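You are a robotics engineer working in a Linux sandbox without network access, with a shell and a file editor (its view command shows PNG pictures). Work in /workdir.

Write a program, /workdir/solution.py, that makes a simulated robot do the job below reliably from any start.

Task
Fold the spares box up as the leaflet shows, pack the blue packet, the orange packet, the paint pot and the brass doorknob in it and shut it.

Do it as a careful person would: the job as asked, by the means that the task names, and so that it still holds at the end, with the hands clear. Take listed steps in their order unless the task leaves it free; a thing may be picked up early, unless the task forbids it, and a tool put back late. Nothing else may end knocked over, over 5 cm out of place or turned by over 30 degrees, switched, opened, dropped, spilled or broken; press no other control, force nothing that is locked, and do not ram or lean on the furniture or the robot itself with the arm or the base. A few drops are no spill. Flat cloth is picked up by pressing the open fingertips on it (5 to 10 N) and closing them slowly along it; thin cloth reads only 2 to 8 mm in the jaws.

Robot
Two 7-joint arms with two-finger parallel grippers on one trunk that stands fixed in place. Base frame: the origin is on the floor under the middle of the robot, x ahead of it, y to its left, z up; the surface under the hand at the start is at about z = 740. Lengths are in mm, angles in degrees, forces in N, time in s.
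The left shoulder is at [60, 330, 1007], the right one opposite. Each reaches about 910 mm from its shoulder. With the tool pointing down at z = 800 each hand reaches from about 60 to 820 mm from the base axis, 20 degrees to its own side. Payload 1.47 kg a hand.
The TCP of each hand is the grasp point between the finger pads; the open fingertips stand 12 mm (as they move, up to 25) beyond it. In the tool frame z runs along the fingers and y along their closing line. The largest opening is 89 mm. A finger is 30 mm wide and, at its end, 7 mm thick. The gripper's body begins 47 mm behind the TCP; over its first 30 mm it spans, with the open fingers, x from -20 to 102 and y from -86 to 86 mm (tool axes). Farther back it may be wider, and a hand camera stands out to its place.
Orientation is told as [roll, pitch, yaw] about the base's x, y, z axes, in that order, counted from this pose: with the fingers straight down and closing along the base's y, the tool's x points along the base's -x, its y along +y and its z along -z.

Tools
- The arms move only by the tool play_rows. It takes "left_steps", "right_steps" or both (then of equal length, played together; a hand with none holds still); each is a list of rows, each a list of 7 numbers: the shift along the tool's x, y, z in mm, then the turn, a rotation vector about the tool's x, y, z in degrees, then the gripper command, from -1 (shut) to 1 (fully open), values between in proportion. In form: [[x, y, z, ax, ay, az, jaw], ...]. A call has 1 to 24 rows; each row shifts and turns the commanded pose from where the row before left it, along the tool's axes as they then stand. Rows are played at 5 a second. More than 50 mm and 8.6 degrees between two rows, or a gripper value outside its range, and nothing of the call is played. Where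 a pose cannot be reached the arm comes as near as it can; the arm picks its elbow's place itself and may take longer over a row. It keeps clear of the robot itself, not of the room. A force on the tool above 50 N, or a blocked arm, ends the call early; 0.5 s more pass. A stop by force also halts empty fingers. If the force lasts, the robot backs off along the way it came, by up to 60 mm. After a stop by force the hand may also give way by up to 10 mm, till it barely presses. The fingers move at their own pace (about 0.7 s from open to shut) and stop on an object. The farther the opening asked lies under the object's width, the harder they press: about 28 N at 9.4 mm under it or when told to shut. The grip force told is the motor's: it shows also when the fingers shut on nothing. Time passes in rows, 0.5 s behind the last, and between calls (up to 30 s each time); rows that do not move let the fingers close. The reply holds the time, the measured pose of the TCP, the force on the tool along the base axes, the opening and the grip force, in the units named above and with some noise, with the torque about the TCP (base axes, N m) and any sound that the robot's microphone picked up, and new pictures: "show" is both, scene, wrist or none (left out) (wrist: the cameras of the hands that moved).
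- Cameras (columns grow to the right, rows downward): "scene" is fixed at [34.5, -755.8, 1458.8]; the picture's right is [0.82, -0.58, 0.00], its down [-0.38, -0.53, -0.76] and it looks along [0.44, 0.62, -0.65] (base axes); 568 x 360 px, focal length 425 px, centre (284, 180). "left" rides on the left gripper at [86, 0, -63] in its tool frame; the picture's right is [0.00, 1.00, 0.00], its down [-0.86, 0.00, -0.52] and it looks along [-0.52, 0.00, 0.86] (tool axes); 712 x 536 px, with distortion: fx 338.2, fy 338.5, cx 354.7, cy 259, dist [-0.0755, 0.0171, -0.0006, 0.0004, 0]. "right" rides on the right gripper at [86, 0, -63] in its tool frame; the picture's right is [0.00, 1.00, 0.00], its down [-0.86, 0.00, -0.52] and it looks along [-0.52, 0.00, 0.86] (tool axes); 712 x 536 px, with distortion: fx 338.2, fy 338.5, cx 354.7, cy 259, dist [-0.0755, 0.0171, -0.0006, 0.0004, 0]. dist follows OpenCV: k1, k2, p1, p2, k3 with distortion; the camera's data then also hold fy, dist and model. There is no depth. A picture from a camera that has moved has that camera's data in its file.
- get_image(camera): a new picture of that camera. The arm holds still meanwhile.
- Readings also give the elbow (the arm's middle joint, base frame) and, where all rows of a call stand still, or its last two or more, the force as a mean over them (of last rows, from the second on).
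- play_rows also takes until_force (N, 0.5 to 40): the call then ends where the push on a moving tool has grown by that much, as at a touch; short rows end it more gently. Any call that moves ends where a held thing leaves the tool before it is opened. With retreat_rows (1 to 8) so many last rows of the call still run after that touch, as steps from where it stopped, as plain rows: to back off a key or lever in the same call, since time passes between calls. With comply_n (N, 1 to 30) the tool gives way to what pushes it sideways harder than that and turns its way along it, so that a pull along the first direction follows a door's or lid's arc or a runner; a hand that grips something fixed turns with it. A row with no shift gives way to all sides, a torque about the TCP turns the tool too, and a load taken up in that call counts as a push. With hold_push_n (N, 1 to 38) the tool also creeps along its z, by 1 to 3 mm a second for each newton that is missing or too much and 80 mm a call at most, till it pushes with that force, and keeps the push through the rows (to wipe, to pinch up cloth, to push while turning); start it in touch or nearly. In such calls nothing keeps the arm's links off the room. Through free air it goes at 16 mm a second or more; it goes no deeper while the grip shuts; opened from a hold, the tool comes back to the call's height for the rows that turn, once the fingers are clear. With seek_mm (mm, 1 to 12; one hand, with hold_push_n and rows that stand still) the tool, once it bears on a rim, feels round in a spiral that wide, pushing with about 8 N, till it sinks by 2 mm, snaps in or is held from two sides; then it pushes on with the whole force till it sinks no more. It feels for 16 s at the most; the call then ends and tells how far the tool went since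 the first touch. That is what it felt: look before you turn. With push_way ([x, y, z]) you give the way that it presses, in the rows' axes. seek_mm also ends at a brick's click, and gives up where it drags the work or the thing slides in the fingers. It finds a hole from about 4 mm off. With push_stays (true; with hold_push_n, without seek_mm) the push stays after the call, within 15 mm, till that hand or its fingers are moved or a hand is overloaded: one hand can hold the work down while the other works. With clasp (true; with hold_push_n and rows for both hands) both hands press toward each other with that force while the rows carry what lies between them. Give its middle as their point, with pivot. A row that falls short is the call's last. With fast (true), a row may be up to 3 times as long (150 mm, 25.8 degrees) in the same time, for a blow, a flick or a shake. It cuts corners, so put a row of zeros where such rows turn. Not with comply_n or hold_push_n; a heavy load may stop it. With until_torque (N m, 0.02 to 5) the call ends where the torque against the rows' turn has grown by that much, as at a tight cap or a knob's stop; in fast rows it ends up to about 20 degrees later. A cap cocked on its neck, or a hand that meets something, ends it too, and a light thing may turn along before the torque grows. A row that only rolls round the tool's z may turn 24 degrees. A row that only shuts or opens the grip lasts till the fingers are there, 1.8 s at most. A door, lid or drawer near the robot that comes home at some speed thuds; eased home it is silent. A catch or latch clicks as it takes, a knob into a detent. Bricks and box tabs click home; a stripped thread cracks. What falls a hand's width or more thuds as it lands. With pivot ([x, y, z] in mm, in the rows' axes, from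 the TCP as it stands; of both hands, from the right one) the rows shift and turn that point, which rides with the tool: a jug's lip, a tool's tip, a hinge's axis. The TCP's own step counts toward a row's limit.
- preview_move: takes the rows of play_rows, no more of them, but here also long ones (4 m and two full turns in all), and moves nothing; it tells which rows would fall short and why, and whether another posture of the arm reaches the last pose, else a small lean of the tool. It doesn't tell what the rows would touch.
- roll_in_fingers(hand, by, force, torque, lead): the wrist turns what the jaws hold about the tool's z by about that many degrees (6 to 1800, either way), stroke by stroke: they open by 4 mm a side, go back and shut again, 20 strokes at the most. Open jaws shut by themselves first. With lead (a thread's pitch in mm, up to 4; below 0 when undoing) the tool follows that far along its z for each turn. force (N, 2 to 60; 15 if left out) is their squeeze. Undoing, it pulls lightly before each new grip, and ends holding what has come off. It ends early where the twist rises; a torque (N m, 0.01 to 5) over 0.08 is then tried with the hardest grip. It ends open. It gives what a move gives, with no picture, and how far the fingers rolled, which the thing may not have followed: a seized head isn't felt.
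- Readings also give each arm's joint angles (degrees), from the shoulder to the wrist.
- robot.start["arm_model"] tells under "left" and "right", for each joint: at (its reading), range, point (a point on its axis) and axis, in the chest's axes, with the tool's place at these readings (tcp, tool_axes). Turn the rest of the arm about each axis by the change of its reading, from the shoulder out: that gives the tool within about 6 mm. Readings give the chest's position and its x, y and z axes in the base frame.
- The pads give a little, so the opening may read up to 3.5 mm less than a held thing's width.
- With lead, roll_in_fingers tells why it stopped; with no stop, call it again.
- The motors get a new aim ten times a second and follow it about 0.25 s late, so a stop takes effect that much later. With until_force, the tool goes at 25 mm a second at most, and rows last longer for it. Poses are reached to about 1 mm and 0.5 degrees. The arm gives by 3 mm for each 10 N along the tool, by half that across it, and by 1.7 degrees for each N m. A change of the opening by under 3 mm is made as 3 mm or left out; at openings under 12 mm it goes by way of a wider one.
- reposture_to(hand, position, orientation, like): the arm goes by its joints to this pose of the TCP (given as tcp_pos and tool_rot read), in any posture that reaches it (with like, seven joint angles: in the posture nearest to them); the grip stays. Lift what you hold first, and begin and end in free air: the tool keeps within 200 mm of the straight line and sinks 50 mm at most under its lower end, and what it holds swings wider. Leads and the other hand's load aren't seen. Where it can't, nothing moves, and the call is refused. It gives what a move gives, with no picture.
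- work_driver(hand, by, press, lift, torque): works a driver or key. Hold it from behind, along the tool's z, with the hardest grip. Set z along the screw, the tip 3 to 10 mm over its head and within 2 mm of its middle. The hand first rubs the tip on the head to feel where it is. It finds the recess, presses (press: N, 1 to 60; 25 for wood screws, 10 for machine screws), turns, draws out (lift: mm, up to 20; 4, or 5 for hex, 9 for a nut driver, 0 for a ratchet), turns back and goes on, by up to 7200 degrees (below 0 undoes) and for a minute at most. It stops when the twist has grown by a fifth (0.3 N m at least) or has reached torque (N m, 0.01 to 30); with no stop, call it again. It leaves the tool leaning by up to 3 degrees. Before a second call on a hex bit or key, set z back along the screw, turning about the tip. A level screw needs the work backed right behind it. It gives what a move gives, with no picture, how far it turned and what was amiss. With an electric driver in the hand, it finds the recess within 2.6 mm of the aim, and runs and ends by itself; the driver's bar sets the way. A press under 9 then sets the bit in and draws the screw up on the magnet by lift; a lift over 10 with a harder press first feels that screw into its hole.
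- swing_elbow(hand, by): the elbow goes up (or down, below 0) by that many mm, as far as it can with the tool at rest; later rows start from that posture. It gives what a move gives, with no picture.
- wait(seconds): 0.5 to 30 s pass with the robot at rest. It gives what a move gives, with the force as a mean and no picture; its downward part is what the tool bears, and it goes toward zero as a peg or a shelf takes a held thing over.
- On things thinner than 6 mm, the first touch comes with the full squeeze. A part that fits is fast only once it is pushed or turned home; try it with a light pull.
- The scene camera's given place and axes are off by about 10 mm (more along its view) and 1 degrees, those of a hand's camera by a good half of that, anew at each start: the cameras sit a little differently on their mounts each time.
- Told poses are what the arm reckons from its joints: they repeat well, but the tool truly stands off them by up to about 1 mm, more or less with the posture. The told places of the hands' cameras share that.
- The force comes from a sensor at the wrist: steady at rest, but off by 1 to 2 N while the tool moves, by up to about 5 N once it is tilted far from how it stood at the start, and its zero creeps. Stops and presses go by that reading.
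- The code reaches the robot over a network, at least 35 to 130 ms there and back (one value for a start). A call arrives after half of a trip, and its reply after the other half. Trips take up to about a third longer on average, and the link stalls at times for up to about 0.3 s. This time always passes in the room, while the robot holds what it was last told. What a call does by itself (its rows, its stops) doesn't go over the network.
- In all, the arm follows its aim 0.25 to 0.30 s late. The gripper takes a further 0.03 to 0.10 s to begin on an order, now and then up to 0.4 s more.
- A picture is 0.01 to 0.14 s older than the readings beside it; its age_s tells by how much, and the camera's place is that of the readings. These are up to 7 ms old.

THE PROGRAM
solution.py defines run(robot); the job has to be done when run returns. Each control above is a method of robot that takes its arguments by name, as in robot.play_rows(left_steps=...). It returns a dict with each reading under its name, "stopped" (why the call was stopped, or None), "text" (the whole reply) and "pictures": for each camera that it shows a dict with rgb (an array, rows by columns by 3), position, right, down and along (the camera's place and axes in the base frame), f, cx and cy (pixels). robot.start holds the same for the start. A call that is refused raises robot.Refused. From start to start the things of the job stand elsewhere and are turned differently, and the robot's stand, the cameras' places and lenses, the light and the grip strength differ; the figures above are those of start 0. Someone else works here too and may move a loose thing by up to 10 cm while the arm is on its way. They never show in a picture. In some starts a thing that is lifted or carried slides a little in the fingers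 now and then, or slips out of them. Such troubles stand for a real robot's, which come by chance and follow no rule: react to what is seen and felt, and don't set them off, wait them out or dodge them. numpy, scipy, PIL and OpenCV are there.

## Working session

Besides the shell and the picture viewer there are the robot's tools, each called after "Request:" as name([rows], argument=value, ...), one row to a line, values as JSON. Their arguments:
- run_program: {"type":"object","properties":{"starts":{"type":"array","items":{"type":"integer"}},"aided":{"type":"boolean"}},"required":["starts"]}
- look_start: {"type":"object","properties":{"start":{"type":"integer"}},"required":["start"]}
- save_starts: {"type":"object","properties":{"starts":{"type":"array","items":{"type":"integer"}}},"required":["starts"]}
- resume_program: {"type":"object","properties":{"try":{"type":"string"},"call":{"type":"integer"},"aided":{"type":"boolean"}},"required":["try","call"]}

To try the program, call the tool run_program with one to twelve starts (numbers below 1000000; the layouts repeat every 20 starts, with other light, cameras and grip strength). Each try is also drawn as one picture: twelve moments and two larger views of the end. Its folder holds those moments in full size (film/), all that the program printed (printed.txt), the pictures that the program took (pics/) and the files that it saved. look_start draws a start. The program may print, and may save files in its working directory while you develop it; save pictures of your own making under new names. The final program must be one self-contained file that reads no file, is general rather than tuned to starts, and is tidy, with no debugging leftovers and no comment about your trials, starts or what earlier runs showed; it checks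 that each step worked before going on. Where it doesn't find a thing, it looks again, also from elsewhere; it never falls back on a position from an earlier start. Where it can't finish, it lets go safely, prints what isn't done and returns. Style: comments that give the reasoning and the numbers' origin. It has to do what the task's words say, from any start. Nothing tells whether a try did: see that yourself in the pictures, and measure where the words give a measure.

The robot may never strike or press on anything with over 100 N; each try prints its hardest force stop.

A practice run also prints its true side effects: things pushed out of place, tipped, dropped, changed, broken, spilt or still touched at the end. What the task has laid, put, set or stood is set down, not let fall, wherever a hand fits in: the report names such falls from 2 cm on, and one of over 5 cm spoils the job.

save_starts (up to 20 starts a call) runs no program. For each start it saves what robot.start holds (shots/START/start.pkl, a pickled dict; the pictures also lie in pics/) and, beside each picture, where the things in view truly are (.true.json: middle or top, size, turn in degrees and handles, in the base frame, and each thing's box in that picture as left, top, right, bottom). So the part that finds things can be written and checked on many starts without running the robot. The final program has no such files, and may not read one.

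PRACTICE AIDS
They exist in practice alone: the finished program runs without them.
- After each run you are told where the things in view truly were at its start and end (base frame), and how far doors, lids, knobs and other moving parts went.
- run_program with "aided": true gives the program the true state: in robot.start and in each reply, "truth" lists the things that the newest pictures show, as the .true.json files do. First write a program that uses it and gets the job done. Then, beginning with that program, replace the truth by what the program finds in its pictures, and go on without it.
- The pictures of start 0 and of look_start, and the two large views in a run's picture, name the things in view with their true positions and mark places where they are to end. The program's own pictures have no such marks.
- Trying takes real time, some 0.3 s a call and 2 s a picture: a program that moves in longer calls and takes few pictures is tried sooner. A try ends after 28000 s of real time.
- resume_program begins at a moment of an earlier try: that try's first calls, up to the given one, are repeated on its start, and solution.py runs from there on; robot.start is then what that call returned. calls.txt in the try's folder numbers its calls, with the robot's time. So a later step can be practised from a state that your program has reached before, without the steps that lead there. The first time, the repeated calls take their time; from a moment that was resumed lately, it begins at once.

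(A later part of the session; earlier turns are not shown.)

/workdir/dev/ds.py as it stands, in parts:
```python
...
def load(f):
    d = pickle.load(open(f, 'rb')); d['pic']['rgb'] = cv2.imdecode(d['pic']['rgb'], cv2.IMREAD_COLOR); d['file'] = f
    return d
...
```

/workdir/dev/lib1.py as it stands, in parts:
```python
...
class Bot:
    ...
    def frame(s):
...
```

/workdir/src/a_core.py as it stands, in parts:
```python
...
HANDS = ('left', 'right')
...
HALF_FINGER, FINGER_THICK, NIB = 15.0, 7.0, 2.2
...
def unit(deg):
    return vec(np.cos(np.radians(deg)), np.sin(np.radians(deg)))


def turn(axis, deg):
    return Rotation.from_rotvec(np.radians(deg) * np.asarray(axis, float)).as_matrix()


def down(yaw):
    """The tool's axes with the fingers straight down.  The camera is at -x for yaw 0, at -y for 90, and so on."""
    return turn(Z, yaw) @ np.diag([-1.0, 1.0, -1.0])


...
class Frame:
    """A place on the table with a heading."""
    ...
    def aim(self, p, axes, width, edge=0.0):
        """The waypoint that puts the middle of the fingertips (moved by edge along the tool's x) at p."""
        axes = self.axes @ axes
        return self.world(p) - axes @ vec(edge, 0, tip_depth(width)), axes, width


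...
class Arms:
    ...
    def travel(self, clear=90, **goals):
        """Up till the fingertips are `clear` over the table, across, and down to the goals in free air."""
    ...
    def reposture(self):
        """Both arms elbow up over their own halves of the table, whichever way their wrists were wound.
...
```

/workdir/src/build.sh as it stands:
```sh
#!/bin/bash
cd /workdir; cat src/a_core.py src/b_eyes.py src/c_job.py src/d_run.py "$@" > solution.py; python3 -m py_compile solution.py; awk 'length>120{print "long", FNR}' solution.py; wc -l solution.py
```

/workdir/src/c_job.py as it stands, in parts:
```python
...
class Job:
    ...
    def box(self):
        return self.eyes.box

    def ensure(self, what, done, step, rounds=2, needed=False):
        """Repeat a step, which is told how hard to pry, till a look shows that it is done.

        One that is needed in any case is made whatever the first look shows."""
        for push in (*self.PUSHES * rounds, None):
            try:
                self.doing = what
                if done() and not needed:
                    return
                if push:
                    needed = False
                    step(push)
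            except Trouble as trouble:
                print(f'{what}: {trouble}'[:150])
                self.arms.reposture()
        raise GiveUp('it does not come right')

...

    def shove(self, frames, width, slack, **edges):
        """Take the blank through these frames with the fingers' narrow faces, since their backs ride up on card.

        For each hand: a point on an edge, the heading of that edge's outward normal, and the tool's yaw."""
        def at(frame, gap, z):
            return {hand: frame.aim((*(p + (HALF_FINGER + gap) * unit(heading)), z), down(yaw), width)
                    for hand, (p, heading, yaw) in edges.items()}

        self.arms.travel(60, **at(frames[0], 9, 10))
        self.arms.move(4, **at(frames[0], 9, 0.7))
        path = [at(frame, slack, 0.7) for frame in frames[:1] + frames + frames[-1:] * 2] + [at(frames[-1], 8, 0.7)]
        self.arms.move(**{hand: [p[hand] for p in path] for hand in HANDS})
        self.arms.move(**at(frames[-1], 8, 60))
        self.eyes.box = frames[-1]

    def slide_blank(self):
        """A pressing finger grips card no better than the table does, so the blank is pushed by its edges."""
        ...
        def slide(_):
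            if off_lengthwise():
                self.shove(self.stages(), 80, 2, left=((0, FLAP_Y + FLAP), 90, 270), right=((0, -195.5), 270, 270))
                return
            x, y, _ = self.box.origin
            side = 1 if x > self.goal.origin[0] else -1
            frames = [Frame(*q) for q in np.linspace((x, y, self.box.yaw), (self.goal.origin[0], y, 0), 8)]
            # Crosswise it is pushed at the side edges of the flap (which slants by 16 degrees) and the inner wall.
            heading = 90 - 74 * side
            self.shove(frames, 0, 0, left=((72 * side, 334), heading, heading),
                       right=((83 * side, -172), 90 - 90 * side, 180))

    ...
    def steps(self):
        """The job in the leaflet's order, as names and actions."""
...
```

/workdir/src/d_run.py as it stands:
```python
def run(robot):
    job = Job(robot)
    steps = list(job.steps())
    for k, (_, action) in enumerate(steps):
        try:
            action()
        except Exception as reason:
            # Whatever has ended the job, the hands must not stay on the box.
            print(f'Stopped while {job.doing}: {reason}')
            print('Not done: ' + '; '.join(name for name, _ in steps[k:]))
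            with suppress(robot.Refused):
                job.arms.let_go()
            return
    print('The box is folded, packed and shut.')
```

```bash
cd /workdir && python3 - <<'EOF'
import pickle, glob, numpy as np
for r in ('079_start20124','079_start20510'):
    log = pickle.load(open(f'runs/{r}/log.pkl','rb'))
    print(r)
    for i,(k,n,d) in enumerate(log):
        if 'slide_blank' in n or 'shove' in n or 'in_place' in n:
            if 'right_tcp_pos' in d:
                print(i,k,n[1:4],d['t'],d['right_tcp_pos'],d['right_tool_rot'],d['right_joint angles'],d['right_elbow'])
EOF
ls runs/078_start20124/ runs/078_start20124/film; cat runs/078_start20510/printed.txt
```

```text
079_start20124
67 play_rows ['let_go', 'reposture', 'slide_blank'] 110.4 [459.6, -500.2, 1032.6] [0.1, 0.0, -90.0] [3.8, -9.6, -24.9, 115.5, -4.2, 73.2, -109.5] [60.1, -352.1, 1303.9]
68 play_rows ['let_go', 'reposture', 'slide_blank'] 113.1 [458.8, -500.9, 1032.7] [0.1, 0.0, -90.0] [3.8, -9.7, -24.9, 115.6, -4.3, 73.2, -109.6] [59.0, -351.9, 1304.0]
69 reposture_to ['slide_blank', 'run', '<module>'] 115.1 [458.9, -500.8, 1032.5] [0.1, 0.0, -90.0] [3.8, -9.7, -24.9, 115.6, -4.2, 73.2, -109.6] [59.0, -351.9, 1304.0]
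70 reposture_to ['slide_blank', 'run', '<module>'] 118.3 [429.8, -249.7, 1049.7] [-0.1, 0.1, -179.9] [9.8, -19.7, 2.1, 123.2, 0.8, 76.4, 11.5] [10.9, -336.1, 1301.0]
71 play_rows ['travel', 'view', 'in_place'] 122.6 [430.0, -250.0, 1049.8] [-0.1, 0.2, -179.9] [9.8, -19.7, 2.0, 123.1, 0.8, 76.4, 11.4] [11.1, -336.9, 1301.2]
73 play_rows ['travel', 'view', 'in_place'] 126.2 [369.6, -75.4, 955.5] [-0.2, -0.2, -87.4] [31.3, -12.2, 7.7, 131.7, 1.8, 60.7, -54.7] [47.0, -329.9, 1304.0]
75 play_rows ['travel', 'shove', 'slide'] 128.7 [369.4, -146.1, 765.2] [0.0, 0.0, -87.7] [27.0, 4.6, 3.6, 151.8, -0.8, 23.6, -61.0] [126.0, -293.1, 1295.1]
76 play_rows ['shove', 'slide', 'ensure'] 130.1 [369.9, -145.4, 756.9] [0.1, 0.0, -87.6] [27.1, 6.3, 3.5, 151.7, -1.1, 21.9, -60.8] [133.9, -289.0, 1292.0]
77 play_rows ['shove', 'slide', 'ensure'] 133.6 [380.4, -276.5, 756.3] [0.1, 0.0, -90.1] [15.1, 1.2, -5.5, 158.8, 0.2, 19.9, -80.5] [117.9, -320.1, 1299.0]
78 play_rows ['shove', 'slide', 'ensure'] 134.7 [379.4, -277.2, 815.7] [0.2, 0.0, -90.1] [14.5, -11.5, -5.5, 157.9, -2.1, 33.5, -79.0] [54.1, -336.9, 1304.8]
79 play_rows ['travel', 'view', 'in_place'] 136.6 [379.6, -277.2, 815.4] [0.1, -0.1, -90.1] [14.6, -11.4, -5.5, 157.8, -2.1, 33.5, -79.0] [55.0, -335.9, 1304.9]
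81 play_rows ['travel', 'view', 'in_place'] 138.4 [361.1, -207.1, 955.5] [0.0, 0.1, -90.7] [22.6, -27.9, -0.4, 145.2, -0.1, 62.7, -67.0] [-24.0, -365.0, 1290.0]
83 play_rows ['travel', 'shove', 'slide'] 142.8 [254.2, -228.7, 774.9] [0.0, -0.2, 179.2] [12.4, -26.3, 23.1, 178.3, 21.9, 28.2, 14.7] [-29.1, -329.1, 1291.0]
84 play_rows ['shove', 'slide', 'ensure'] 144.1 [254.9, -228.5, 765.3] [0.1, 0.1, 179.4] [12.4, -22.6, 23.6, 178.5, 22.1, 23.8, 14.6] [-11.0, -324.0, 1295.9]
85 play_rows ['shove', 'slide', 'ensure'] 147.2 [285.0, -229.4, 765.3] [0.1, 0.1, 179.9] [6.3, -15.9, 23.3, 173.6, 16.7, 21.8, 13.4] [24.0, -312.9, 1302.0]
86 play_rows ['shove', 'slide', 'ensure'] 148.3 [284.4, -229.6, 824.6] [0.0, 0.2, 179.9] [8.1, -33.4, 20.2, 171.5, 16.7, 41.3, 12.6] [-62.1, -328.9, 1279.1]
87 play_rows ['travel', 'view', 'in_place'] 152.2 [284.2, -229.7, 824.4] [0.0, 0.1, 179.9] [8.0, -33.3, 20.3, 171.5, 16.6, 41.4, 12.6] [-61.2, -328.9, 1279.0]
89 play_rows ['travel', 'view', 'in_place'] 155.9 [391.4, -206.5, 956.1] [0.3, 0.0, -89.7] [20.9, -22.1, -0.4, 140.7, -0.3, 61.1, -69.6] [3.0, -352.1, 1297.9]
91 play_rows ['let_go', 'reposture', 'slide_blank'] 158.4 [391.2, -206.6, 956.0] [0.4, 0.1, -89.8] [20.9, -22.2, -0.4, 140.8, -0.3, 61.1, -69.5] [2.1, -352.0, 1298.0]
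92 play_rows ['let_go', 'reposture', 'slide_blank'] 160.4 [390.9, -206.8, 976.0] [0.4, 0.1, -89.8] [20.9, -23.3, -0.4, 138.3, -0.3, 64.6, -69.5] [-2.9, -354.9, 1297.0]
93 reposture_to ['slide_blank', 'run', '<module>'] 163.2 [390.9, -206.8, 975.8] [0.4, 0.1, -89.8] [20.9, -23.3, -0.4, 138.3, -0.3, 64.6, -69.5] [-2.9, -354.0, 1297.1]
94 reposture_to ['slide_blank', 'run', '<module>'] 165.6 [430.2, -249.7, 1050.4] [-0.2, -0.1, 179.9] [10.5, -19.4, 1.3, 122.8, 0.7, 76.8, 11.8] [12.9, -338.1, 1300.9]
079_start20510
77 play_rows ['let_go', 'reposture', 'slide_blank'] 129.8 [459.9, -499.2, 1032.1] [0.2, -0.1, -90.0] [-10.7, -9.0, -11.4, 115.8, -1.9, 72.8, -111.4] [63.0, -341.0, 1303.9]
78 play_rows ['let_go', 'reposture', 'slide_blank'] 131.5 [459.9, -499.2, 1032.1] [0.2, -0.1, -90.0] [-10.7, -9.0, -11.4, 115.8, -1.9, 72.8, -111.4] [63.0, -341.0, 1303.9]
79 reposture_to ['slide_blank', 'run', '<module>'] 133.4 [460.7, -500.0, 1032.3] [0.2, -0.1, -90.0] [-10.7, -8.8, -11.4, 115.6, -1.9, 72.8, -111.5] [64.0, -340.9, 1303.9]
80 reposture_to ['slide_blank', 'run', '<module>'] 136.6 [429.8, -250.0, 1049.9] [0.1, 0.1, 180.0] [10.8, -19.6, 1.2, 123.0, 0.3, 76.5, 12.0] [12.1, -338.0, 1301.0]
81 play_rows ['travel', 'view', 'in_place'] 140.7 [430.0, -250.3, 1049.9] [0.1, 0.1, 180.0] [10.8, -19.6, 1.2, 123.0, 0.3, 76.5, 11.9] [12.1, -338.0, 1301.0]
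83 play_rows ['travel', 'view', 'in_place'] 144.3 [332.5, 70.0, 956.4] [-0.2, -0.2, -88.3] [35.7, 3.7, 20.4, 114.6, -1.4, 62.2, -35.0] [105.2, -275.1, 1296.1]
85 play_rows ['travel', 'shove', 'slide'] 146.8 [335.4, 1.7, 765.8] [0.0, 0.1, -88.3] [33.4, 15.1, 16.1, 137.2, -8.6, 28.4, -35.2] [157.0, -249.0, 1277.1]
86 play_rows ['shove', 'slide', 'ensure'] 148.0 [334.3, 0.6, 755.8] [0.0, 0.2, -88.3] [33.8, 16.6, 15.6, 137.4, -9.6, 26.7, -34.4] [162.1, -245.1, 1273.2]
87 play_rows ['shove', 'slide', 'ensure'] 152.8 [375.4, -286.0, 755.8] [0.0, 0.1, -89.8] [5.9, 0.5, 2.0, 160.0, 0.1, 19.5, -82.4] [114.9, -322.0, 1299.0]
88 play_rows ['shove', 'slide', 'ensure'] 153.8 [373.9, -286.2, 813.6] [0.0, 0.1, -89.8] [6.1, -12.4, 1.9, 159.2, 0.9, 33.2, -83.0] [48.0, -329.9, 1304.0]
89 play_rows ['travel', 'view', 'in_place'] 155.6 [375.3, -285.8, 814.3] [0.0, 0.1, -89.8] [6.1, -12.3, 1.9, 158.9, 0.9, 33.4, -82.9] [49.1, -328.9, 1303.8]
91 play_rows ['travel', 'view', 'in_place'] 157.2 [345.4, -217.1, 954.3] [0.3, 0.1, -91.2] [14.4, -32.4, 6.5, 148.4, 3.8, 63.6, -70.7] [-51.0, -352.1, 1281.8]
93 play_rows ['travel', 'shove', 'slide'] 163.1 [238.6, -233.8, 775.1] [-0.1, -0.5, 178.6] [77.6, -62.0, -75.1, 175.8, -72.4, 63.2, 74.2] [55.0, -587.0, 1157.0]
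94 play_rows ['shove', 'slide', 'ensure'] 164.3 [238.8, -234.8, 765.0] [-0.2, 0.2, 178.7] [78.2, -59.8, -78.4, 176.2, -76.4, 60.4, 75.4] [59.9, -582.9, 1163.7]
95 play_rows ['shove', 'slide', 'ensure'] 167.3 [269.3, -236.9, 765.2] [-0.2, 0.2, -179.8] [83.3, -57.8, -81.9, 170.7, -76.5, 59.3, 72.5] [82.9, -577.9, 1169.2]
96 play_rows ['shove', 'slide', 'ensure'] 168.3 [268.7, -236.7, 824.4] [-0.2, 0.3, -179.8] [77.3, -66.7, -64.0, 169.9, -60.8, 71.1, 67.7] [49.0, -593.9, 1144.0]
97 play_rows ['travel', 'view', 'in_place'] 172.2 [268.9, -237.0, 824.4] [-0.1, 0.2, -179.8] [77.4, -66.6, -64.1, 169.8, -60.7, 71.1, 67.6] [50.0, -594.2, 1145.1]
99 play_rows ['travel', 'view', 'in_place'] 175.7 [373.7, -217.0, 956.8] [0.4, 0.3, -89.9] [105.6, -74.6, -58.1, 138.2, -56.0, 97.7, -19.4] [177.1, -583.0, 1112.0]
101 play_rows ['let_go', 'reposture', 'slide_blank'] 177.8 [373.4, -217.2, 956.5] [0.4, 0.2, -90.1] [105.5, -74.5, -58.1, 138.3, -56.1, 97.7, -19.2] [177.1, -583.0, 1112.0]
102 play_rows ['let_go', 'reposture', 'slide_blank'] 179.8 [373.4, -217.0, 975.6] [0.4, 0.2, -90.0] [105.8, -73.1, -55.8, 136.1, -53.6, 99.0, -19.7] [176.2, -579.9, 1121.0]
103 reposture_to ['slide_blank', 'run', '<module>'] 182.5 [373.5, -217.1, 975.4] [0.4, 0.2, -90.1] [105.8, -73.0, -55.8, 136.1, -53.6, 99.0, -19.7] [176.2, -579.9, 1121.0]
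104 reposture_to ['slide_blank', 'run', '<module>'] 185.1 [430.1, -249.9, 1049.8] [0.0, -0.1, -179.8] [11.8, -19.4, 0.3, 122.8, 0.2, 76.7, 11.9] [12.9, -339.1, 1300.9]
runs/078_start20124/:
calls.txt
film
film.png
pics
printed.txt
solution.py

runs/078_start20124/film:
00_0s.png
01_37s.png
02_60s.png
03_97s.png
04_142s.png
05_179s.png
06_258s.png
07_322s.png
08_447s.png
09_615s.png
10_682s.png
11_785s.png
sliding the blank into place: right hand out of reach, approached as far as the arm can: row 2 (row 2: the arm would meet the robot's body; short by 3
The box is folded, packed and shut.
```

```bash
cd /workdir && cat > solution.py <<'EOF'
def run(robot):
    print(robot.start['text'])
    print(robot.start['arm_model'] if 'arm_model' in robot.start else '')
    from PIL import Image
    for c in ('scene', 'right'):
        Image.fromarray(robot.get_image(camera=c)['pictures'][c]['rgb']).save(f'now_{c}.png')
EOF
```

```text
(no output)
```

Request:
resume_program(try="078_start20124", call=85)

```text
start 20124: the program ran to its end; ended at 144 s after 2 calls; force stops 0; side effects: none; picture: runs/080_start20124/film.png
truly, at the start (base frame, mm): spares box middle [361.0, 74.0, 741.0], turned 3.0 degrees; blue packet middle [402.0, -390.0, 751.0], turned 38.0 degrees; spares box inside top [361.0, 76.0, 743.0], turned 3.0 degrees; orange packet middle [581.0, -309.0, 752.0], turned 142.0 degrees; paint pot middle [476.0, -292.0, 758.0], turned -107.0 degrees; brass doorknob middle [450.0, -218.0, 755.0], turned 112.0 degrees; spares box right side middle [472.0, 79.0, 741.0], turned to 0.0 degrees (shut 90.0, open 0.0); spares box right front ear middle [477.0, -38.0, 741.0], turned to -0.0 degrees (shut 90.0, open 0.0); spares box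 front wall middle [366.0, -42.0, 741.0], turned to -0.0 degrees (shut 90.0, open 0.0); spares box right back ear middle [466.0, 194.0, 741.0], turned to 0.0 degrees (shut 90.0, open 0.0); spares box wall top middle [368.0, -69.0, 741.0], turned to -0.0 degrees (shut 90.0, open 0.0); spares box back wall middle [356.0, 190.0, 741.0], turned to -0.0 degrees (shut 90.0, open 0.0); spares box inner wall middle [369.0, -96.0, 741.0], turned to 0.0 degrees (shut 90.0, open 0.0); spares box left side middle [251.0, 69.0, 741.0], turned to 0.0 degrees (shut 90.0, open 0.0); spares box left front ear middle [256.0, -48.0, 741.0], turned to -0.0 degrees (shut 90.0, open 0.0); spares box left back ear middle [246.0, 184.0, 741.0], turned to 0.0 degrees (shut 90.0, open 0.0)
truly, at the end (base frame, mm): spares box middle [363.0, -56.0, 742.0], turned 0.0 degrees; blue packet middle [402.0, -390.0, 751.0], turned 38.0 degrees; spares box inside top [363.0, -54.0, 743.0], turned 0.0 degrees; orange packet middle [548.0, -368.0, 752.0], turned -180.0 degrees; paint pot middle [488.0, -459.0, 758.0], turned -107.0 degrees; brass doorknob middle [309.0, -429.0, 755.0], turned 112.0 degrees; spares box left front ear middle [251.0, -172.0, 742.0], turned to 0.0 degrees (shut 90.0, open 0.0); spares box lid flap middle [365.0, 276.0, 742.0], turned to -0.0 degrees (shut 90.0, open 0.0); spares box inner wall middle [361.0, -226.0, 742.0], turned to 0.0 degrees (shut 90.0, open 0.0); spares box wall top middle [361.0, -199.0, 741.0], turned to 0.0 degrees (shut 90.0, open 0.0); spares box front wall middle [362.0, -172.0, 742.0], turned to -0.0 degrees (shut 90.0, open 0.0); spares box lid middle [364.0, 170.0, 742.0], turned to 0.0 degrees (shut 90.0, open 0.0); spares box left side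 middle [252.0, -55.0, 742.0], turned to -0.0 degrees (shut 90.0, open 0.0); spares box right lid wing middle [465.0, 173.0, 742.0], turned to 0.0 degrees (shut 90.0, open 0.0); spares box right front ear middle [472.0, -174.0, 742.0], turned to 0.0 degrees (shut 90.0, open 0.0); spares box back wall middle [364.0, 60.0, 742.0], turned to -0.0 degrees (shut 90.0, open 0.0)
truly, parts that move: spares box right side turns from 90 (shut) to 0 (open) degrees: 0 at the start, 0 to 0 on the way, -0 at the end; spares box right front ear turns from 90 (shut) to 0 (open) degrees: -0 at the start, -0 to -0 on the way, 0 at the end; spares box front wall turns from 90 (shut) to 0 (open) degrees: -0 at the start, -0 to -0 on the way, -0 at the end; spares box right back ear turns from 90 (shut) to 0 (open) degrees: 0 at the start, 0 to 0 on the way, 0 at the end; spares box wall top turns from 90 (shut) to 0 (open) degrees: -0 at the start, -0 to -0 on the way, 0 at the end; spares box back wall turns from 90 (shut) to 0 (open) degrees: -0 at the start, -0 to -0 on the way, -0 at the end; spares box inner wall turns from 90 (shut) to 0 (open) degrees: 0 at the start, 0 to 0 on the way, 0 at the end; spares box left side turns from 90 (shut) to 0 (open) degrees: 0 at the start, 0 to 0 on the way, -0 at the end
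t: 143.2
left_tcp_pos: [271.1, 285.6, 765.1]
left_tool_rot: [0.0, 0.2, 163.3]
left_wrist_force: [-0.1, 0.2, 0.0]
left_moment: [-0.03, -0.07, 0.01]
left_width: 0.0
left_grip_force: 15.4
left_joint angles: [16.7, -23.0, -7.9, 180.1, -7.9, 22.7, 0.0]
left_elbow: [-1.9, 356.0, 1296.9]
right_tcp_pos: [254.1, -227.2, 765.0]
right_tool_rot: [0.1, 0.0, 179.4]
right_wrist_force: [0.0, 0.2, 0.5]
right_moment: [-0.03, -0.04, 0.02]
right_width: 0.0
right_grip_force: 21.4
right_joint angles: [12.3, -22.5, 24.1, 178.4, 22.5, 24.0, 14.7]
right_elbow: [-10.9, -323.9, 1295.8]
left joints allow a turn about the tool's z of: [210.0, -170.0]
right joints allow a turn about the tool's z of: [30.0, -250.0]
chest position: [0.1, 0.1, 1007.1]
chest axes: [[1.0, 0.0, -0.0002], [0.0, 1.0, -0.0001], [0.0002, 0.0001, 1.0]]
{'left': {'at': [28.93, 2.18, 5.67, 110.94, -0.25, 66.9, -145.3], 'range': [[-175.0, 175.0], [-116.0, 118.0], [-175.0, 175.0], [-3.0, 181.0], [-175.0, 175.0], [-95.0, 178.0], [-175.0, 175.0]], 'point': [[60.0, 330.0, 0.0], [60.0, 330.0, 0.0], [69.8, 324.6, 292.8], [112.9, 294.8, 290.8], [397.2, 98.5, 227.6], [397.2, 98.5, 227.6], [459.7, 55.3, 130.6]], 'axis': [[0.0, 0.0, -1.0], [0.4837, 0.8752, 0.0], [-0.0333, 0.0184, -0.9993], [0.5677, 0.8233, -0.0038], [-0.7563, 0.5233, 0.3925], [0.5691, 0.8223, 0.0002], [0.0001, -0.0003, 1.0]], 'slides': [False, False, False, False, False, False, False], 'tcp': [459.7, 55.4, -19.2], 'tool_axes': [[-1.0, -0.0003, 0.0001], [-0.0003, 1.0, 0.0003], [-0.0001, 0.0003, -1.0]]}, 'right': {'at': [-66.78, -21.38, 45.3, 120.93, 15.54, 74.92, 152.42], 'range': [[-175.0, 175.0], [-116.0, 118.0], [-175.0, 175.0], [-3.0, 181.0], [-175.0, 175.0], [-95.0, 178.0], [-175.0, 175.0]], 'point': [[60.0, -330.0, 0.0], [60.0, -330.0, 0.0], [17.9, -231.8, 272.8], [65.7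, -248.7, 286.3], [385.6, -392.7, 269.8], [385.6, -392.7, 269.8], [453.0, -428.1, 172.9]], 'axis': [[0.0, 0.0, 1.0], [0.919, 0.3943, 0.0], [-0.1437, 0.335, 0.9312], [0.3854, 0.8856, -0.2591], [0.8558, -0.4481, -0.2587], [0.4638, 0.8859, -0.0003], [0.0012, -0.001, -1.0]], 'slides': [False, False, False, False, False, False, False], 'tcp': [453.2, -428.2, 23.1], 'tool_axes': [[-1.0, 0.001, -0.0012], [0.001, 1.0, -0.001], [0.0012, -0.001, -1.0]]}}
```

Request:
resume_program(try="078_start20124", call=86)

```text
start 20124: the program ran to its end; ended at 146 s after 2 calls; force stops 1, the hardest at 50 N; side effects: none; picture: runs/081_start20124/film.png
truly, at the start (base frame, mm): spares box middle [361.0, 74.0, 741.0], turned 3.0 degrees; blue packet middle [402.0, -390.0, 751.0], turned 38.0 degrees; spares box inside top [361.0, 76.0, 743.0], turned 3.0 degrees; orange packet middle [581.0, -309.0, 752.0], turned 142.0 degrees; paint pot middle [476.0, -292.0, 758.0], turned -107.0 degrees; brass doorknob middle [450.0, -218.0, 755.0], turned 112.0 degrees; spares box right side middle [472.0, 79.0, 741.0], turned to 0.0 degrees (shut 90.0, open 0.0); spares box right front ear middle [477.0, -38.0, 741.0], turned to -0.0 degrees (shut 90.0, open 0.0); spares box front wall middle [366.0, -42.0, 741.0], turned to -0.0 degrees (shut 90.0, open 0.0); spares box right back ear middle [466.0, 194.0, 741.0], turned to 0.0 degrees (shut 90.0, open 0.0); spares box wall top middle [368.0, -69.0, 741.0], turned to -0.0 degrees (shut 90.0, open 0.0); spares box back wall middle [356.0, 190.0, 741.0], turned to -0.0 degrees (shut 90.0, open 0.0); spares box inner wall middle [369.0, -96.0, 741.0], turned to 0.0 degrees (shut 90.0, open 0.0); spares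 box left side middle [251.0, 69.0, 741.0], turned to 0.0 degrees (shut 90.0, open 0.0); spares box left front ear middle [256.0, -48.0, 741.0], turned to -0.0 degrees (shut 90.0, open 0.0); spares box left back ear middle [246.0, 184.0, 741.0], turned to 0.0 degrees (shut 90.0, open 0.0)
truly, at the end (base frame, mm): spares box middle [378.0, -57.0, 742.0], turned -1.0 degrees; blue packet middle [402.0, -390.0, 751.0], turned 38.0 degrees; spares box inside top [378.0, -55.0, 743.0], turned -1.0 degrees; orange packet middle [548.0, -368.0, 752.0], turned -180.0 degrees; paint pot middle [488.0, -459.0, 758.0], turned -107.0 degrees; spares box left front ear middle [266.0, -173.0, 742.0], turned to 0.0 degrees (shut 90.0, open 0.0); spares box lid flap middle [382.0, 275.0, 742.0], turned to -0.0 degrees (shut 90.0, open 0.0); spares box inner wall middle [376.0, -227.0, 742.0], turned to 0.0 degrees (shut 90.0, open 0.0); spares box wall top middle [377.0, -200.0, 741.0], turned to 0.0 degrees (shut 90.0, open 0.0); spares box left lid wing middle [280.0, 173.0, 742.0], turned to 0.0 degrees (shut 90.0, open 0.0); spares box front wall middle [377.0, -173.0, 742.0], turned to -0.0 degrees (shut 90.0, open 0.0); spares box lid middle [381.0, 169.0, 742.0], turned to 0.0 degrees (shut 90.0, open 0.0); spares box left side middle [267.0, -56.0, 742.0], turned to -0.0 degrees (shut 90.0, open 0.0); spares box right front ear middle [487.0, -176.0, 742.0], turned to 0.0 degrees (shut 90.0, open 0.0); spares box right lid wing middle [481.0, 171.0, 742.0], turned to 0.0 degrees (shut 90.0, open 0.0); spares box back wall middle [379.0, 59.0, 742.0], turned to -0.0 degrees (shut 90.0, open 0.0)
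truly, parts that move: spares box right side turns from 90 (shut) to 0 (open) degrees: 0 at the start, 0 to 0 on the way, 0 at the end; spares box right front ear turns from 90 (shut) to 0 (open) degrees: -0 at the start, -0 to -0 on the way, 0 at the end; spares box front wall turns from 90 (shut) to 0 (open) degrees: -0 at the start, -0 to -0 on the way, -0 at the end; spares box right back ear turns from 90 (shut) to 0 (open) degrees: 0 at the start, 0 to 0 on the way, 0 at the end; spares box wall top turns from 90 (shut) to 0 (open) degrees: -0 at the start, -0 to -0 on the way, 0 at the end; spares box back wall turns from 90 (shut) to 0 (open) degrees: -0 at the start, -0 to -0 on the way, -0 at the end; spares box inner wall turns from 90 (shut) to 0 (open) degrees: 0 at the start, 0 to 0 on the way, 0 at the end; spares box left side turns from 90 (shut) to 0 (open) degrees: 0 at the start, 0 to 0 on the way, -0 at the end
t: 145.2
left_tcp_pos: [293.2, 283.2, 764.9]
left_tool_rot: [0.0, 0.3, 163.8]
left_wrist_force: [0.3, 0.1, 0.4]
left_moment: [0.0, 0.02, 0.0]
left_width: 0.0
left_grip_force: 15.4
left_joint angles: [17.5, -17.2, -8.5, 175.8, -6.9, 21.1, -0.4]
left_elbow: [27.1, 349.0, 1301.9]
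right_tcp_pos: [278.3, -227.2, 765.1]
right_tool_rot: [0.1, -0.1, 179.9]
right_wrist_force: [0.1, 0.2, 0.2]
right_moment: [-0.03, 0.0, 0.0]
right_width: 0.0
right_grip_force: 21.4
right_joint angles: [7.4, -17.0, 23.9, 174.4, 18.1, 22.3, 13.6]
right_elbow: [18.1, -313.9, 1300.8]
left joints allow a turn about the tool's z of: [210.0, -200.0]
right joints allow a turn about the tool's z of: [100.0, -240.0]
chest position: [-0.1, -0.1, 1007.1]
chest axes: [[1.0, 0.0, 0.0], [0.0, 1.0, 0.0001], [0.0, -0.0001, 1.0]]
stops so far: 1, the hardest at 50 N
stopped in row 8 (right hand): the force on the tool passed its limit at 50 N (the readings are from after the stop); the commanded pose is now the measured one
{'left': {'at': [28.93, 2.18, 5.67, 110.94, -0.25, 66.9, -145.3], 'range': [[-175.0, 175.0], [-116.0, 118.0], [-175.0, 175.0], [-3.0, 181.0], [-175.0, 175.0], [-95.0, 178.0], [-175.0, 175.0]], 'point': [[60.0, 330.0, 0.0], [60.0, 330.0, 0.0], [69.8, 324.6, 292.8], [112.9, 294.8, 290.8], [397.2, 98.5, 227.6], [397.2, 98.5, 227.6], [459.7, 55.3, 130.6]], 'axis': [[0.0, 0.0, -1.0], [0.4837, 0.8752, 0.0], [-0.0333, 0.0184, -0.9993], [0.5677, 0.8233, -0.0038], [-0.7563, 0.5233, 0.3925], [0.5691, 0.8223, 0.0002], [0.0001, -0.0003, 1.0]], 'slides': [False, False, False, False, False, False, False], 'tcp': [459.7, 55.4, -19.2], 'tool_axes': [[-1.0, -0.0003, 0.0001], [-0.0003, 1.0, 0.0003], [-0.0001, 0.0003, -1.0]]}, 'right': {'at': [-66.78, -21.38, 45.3, 120.93, 15.54, 74.92, 152.42], 'range': [[-175.0, 175.0], [-116.0, 118.0], [-175.0, 175.0], [-3.0, 181.0], [-175.0, 175.0], [-95.0, 178.0], [-175.0, 175.0]], 'point': [[60.0, -330.0, 0.0], [60.0, -330.0, 0.0], [17.9, -231.8, 272.8], [65.7, -248.7, 286.3], [385.6, -392.7, 269.8], [385.6, -392.7, 269.8], [453.0, -428.1, 172.9]],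 'axis': [[0.0, 0.0, 1.0], [0.919, 0.3943, 0.0], [-0.1437, 0.335, 0.9312], [0.3854, 0.8856, -0.2591], [0.8558, -0.4481, -0.2587], [0.4638, 0.8859, -0.0003], [0.0012, -0.001, -1.0]], 'slides': [False, False, False, False, False, False, False], 'tcp': [453.2, -428.2, 23.1], 'tool_axes': [[-1.0, 0.001, -0.0012], [0.001, 1.0, -0.001], [0.0012, -0.001, -1.0]]}}
```

```bash
cd /workdir && cp src/c_job.py dev/c_job_v4.py && python3 - <<'EOF'
p='src/c_job.py'
s=open(p).read()
old=s[s.index("    def shove(self"):s.index("        self.arms.travel(60, **at(frames[0], 9, 10))")]
new='''    def shove(self, frames, width, slack, lean=0, **edges):
        """Take the blank through these frames with the fingers' narrow faces, since their backs ride up on card.

        For each hand: a point on an edge, the heading of that edge's outward normal, and the tool's yaw.  The
        wrists lean over the blank by `lean`."""
        def at(frame, gap, z):
            z += (HALF_FINGER - NIB) * unit(lean)[1]
            return {hand: frame.aim((*(p + (HALF_FINGER + gap) * unit(heading)), z),
                                    turn((*unit(heading - 90), 0), lean) @ down(yaw), width)
                    for hand, (p, heading, yaw) in edges.items()}

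'''
s=s.replace(old,new)
old=s[s.index("            heading = 90 - 74 * side"):s.index("        self.arms.reposture()\n        self.ensure('sliding")]
new='''            # At the near edges upright hands would bend the elbows to their stops; 12 degrees take the wrists 55 mm out.
            heading = 90 - 74 * side
            self.shove(frames, 0, 0, 12 if side < 0 else 0, left=((72 * side, 334), heading, heading),
                       right=((83 * side, -172), 90 - 90 * side, 180))

'''
s=s.replace(old,new)
open(p,'w').write(s)
EOF
diff dev/c_job_v4.py src/c_job.py
cat > dev/slidelog.py <<'EOF'


def run(robot):
    import sys
    class R:
        def __getattr__(self, k):
            f = getattr(robot, k)
            if k in ('start', 'Refused'): return f
            def g(**a):
                fr = sys._getframe(1); names = []
                while fr: names.append(fr.f_code.co_name); fr = fr.f_back
                r = f(**a)
                if 'shove' in names and names[1] == 'shove' and len(a.get('right_steps', [])) > 6:
                    print('   ', r['t'], *[(r[h + '_tcp_pos'][:2], r[h + '_joint angles'][3], r[h + '_elbow'][1]) for h in HANDS])
                return r
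            return g
    job = Job(R())
    shove = job.shove
    def logged(frames, *a, **k):
        print('shove', frames[0].origin[:2].round(1), round(frames[0].yaw, 1), '->', frames[-1].origin[:2].round(1), a)
        shove(frames, *a, **k)
    job.shove = logged
    for _, action in list(job.steps())[:3]:
        action()
    goal = job.goal
    print('box', job.box.origin.round(1), round(job.box.yaw, 1), 'goal', goal.origin.round(1), 'edge', job.edge)
    for x in (goal.origin[0] - 35, goal.origin[0] - 60):
        job.goal = Frame(x, goal.origin[1], 0)
        job.slide_blank()
        job.goal = goal
        job.slide_blank()
        print('box', job.box.origin.round(1), round(job.box.yaw, 1))
EOF
src/build.sh dev/slidelog.py
```

```text
359c359
<     def shove(self, frames, width, slack, **edges):
---
>     def shove(self, frames, width, slack, lean=0, **edges):
362c362,363
<         For each hand: a point on an edge, the heading of that edge's outward normal, and the tool's yaw."""
---
>         For each hand: a point on an edge, the heading of that edge's outward normal, and the tool's yaw.  The
>         wrists lean over the blank by `lean`."""
364c365,367
<             return {hand: frame.aim((*(p + (HALF_FINGER + gap) * unit(heading)), z), down(yaw), width)
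---
>             z += (HALF_FINGER - NIB) * unit(lean)[1]
>             return {hand: frame.aim((*(p + (HALF_FINGER + gap) * unit(heading)), z),
>                                     turn((*unit(heading - 90), 0), lean) @ down(yaw), width)
391a395
>             # At the near edges upright hands would bend the elbows to their stops; 12 degrees take the wrists 55 mm out.
393c397
<             self.shove(frames, 0, 0, left=((72 * side, 334), heading, heading),
---
>             self.shove(frames, 0, 0, 12 if side < 0 else 0, left=((72 * side, 334), heading, heading),
long 1095
long 1382
1400 solution.py
```

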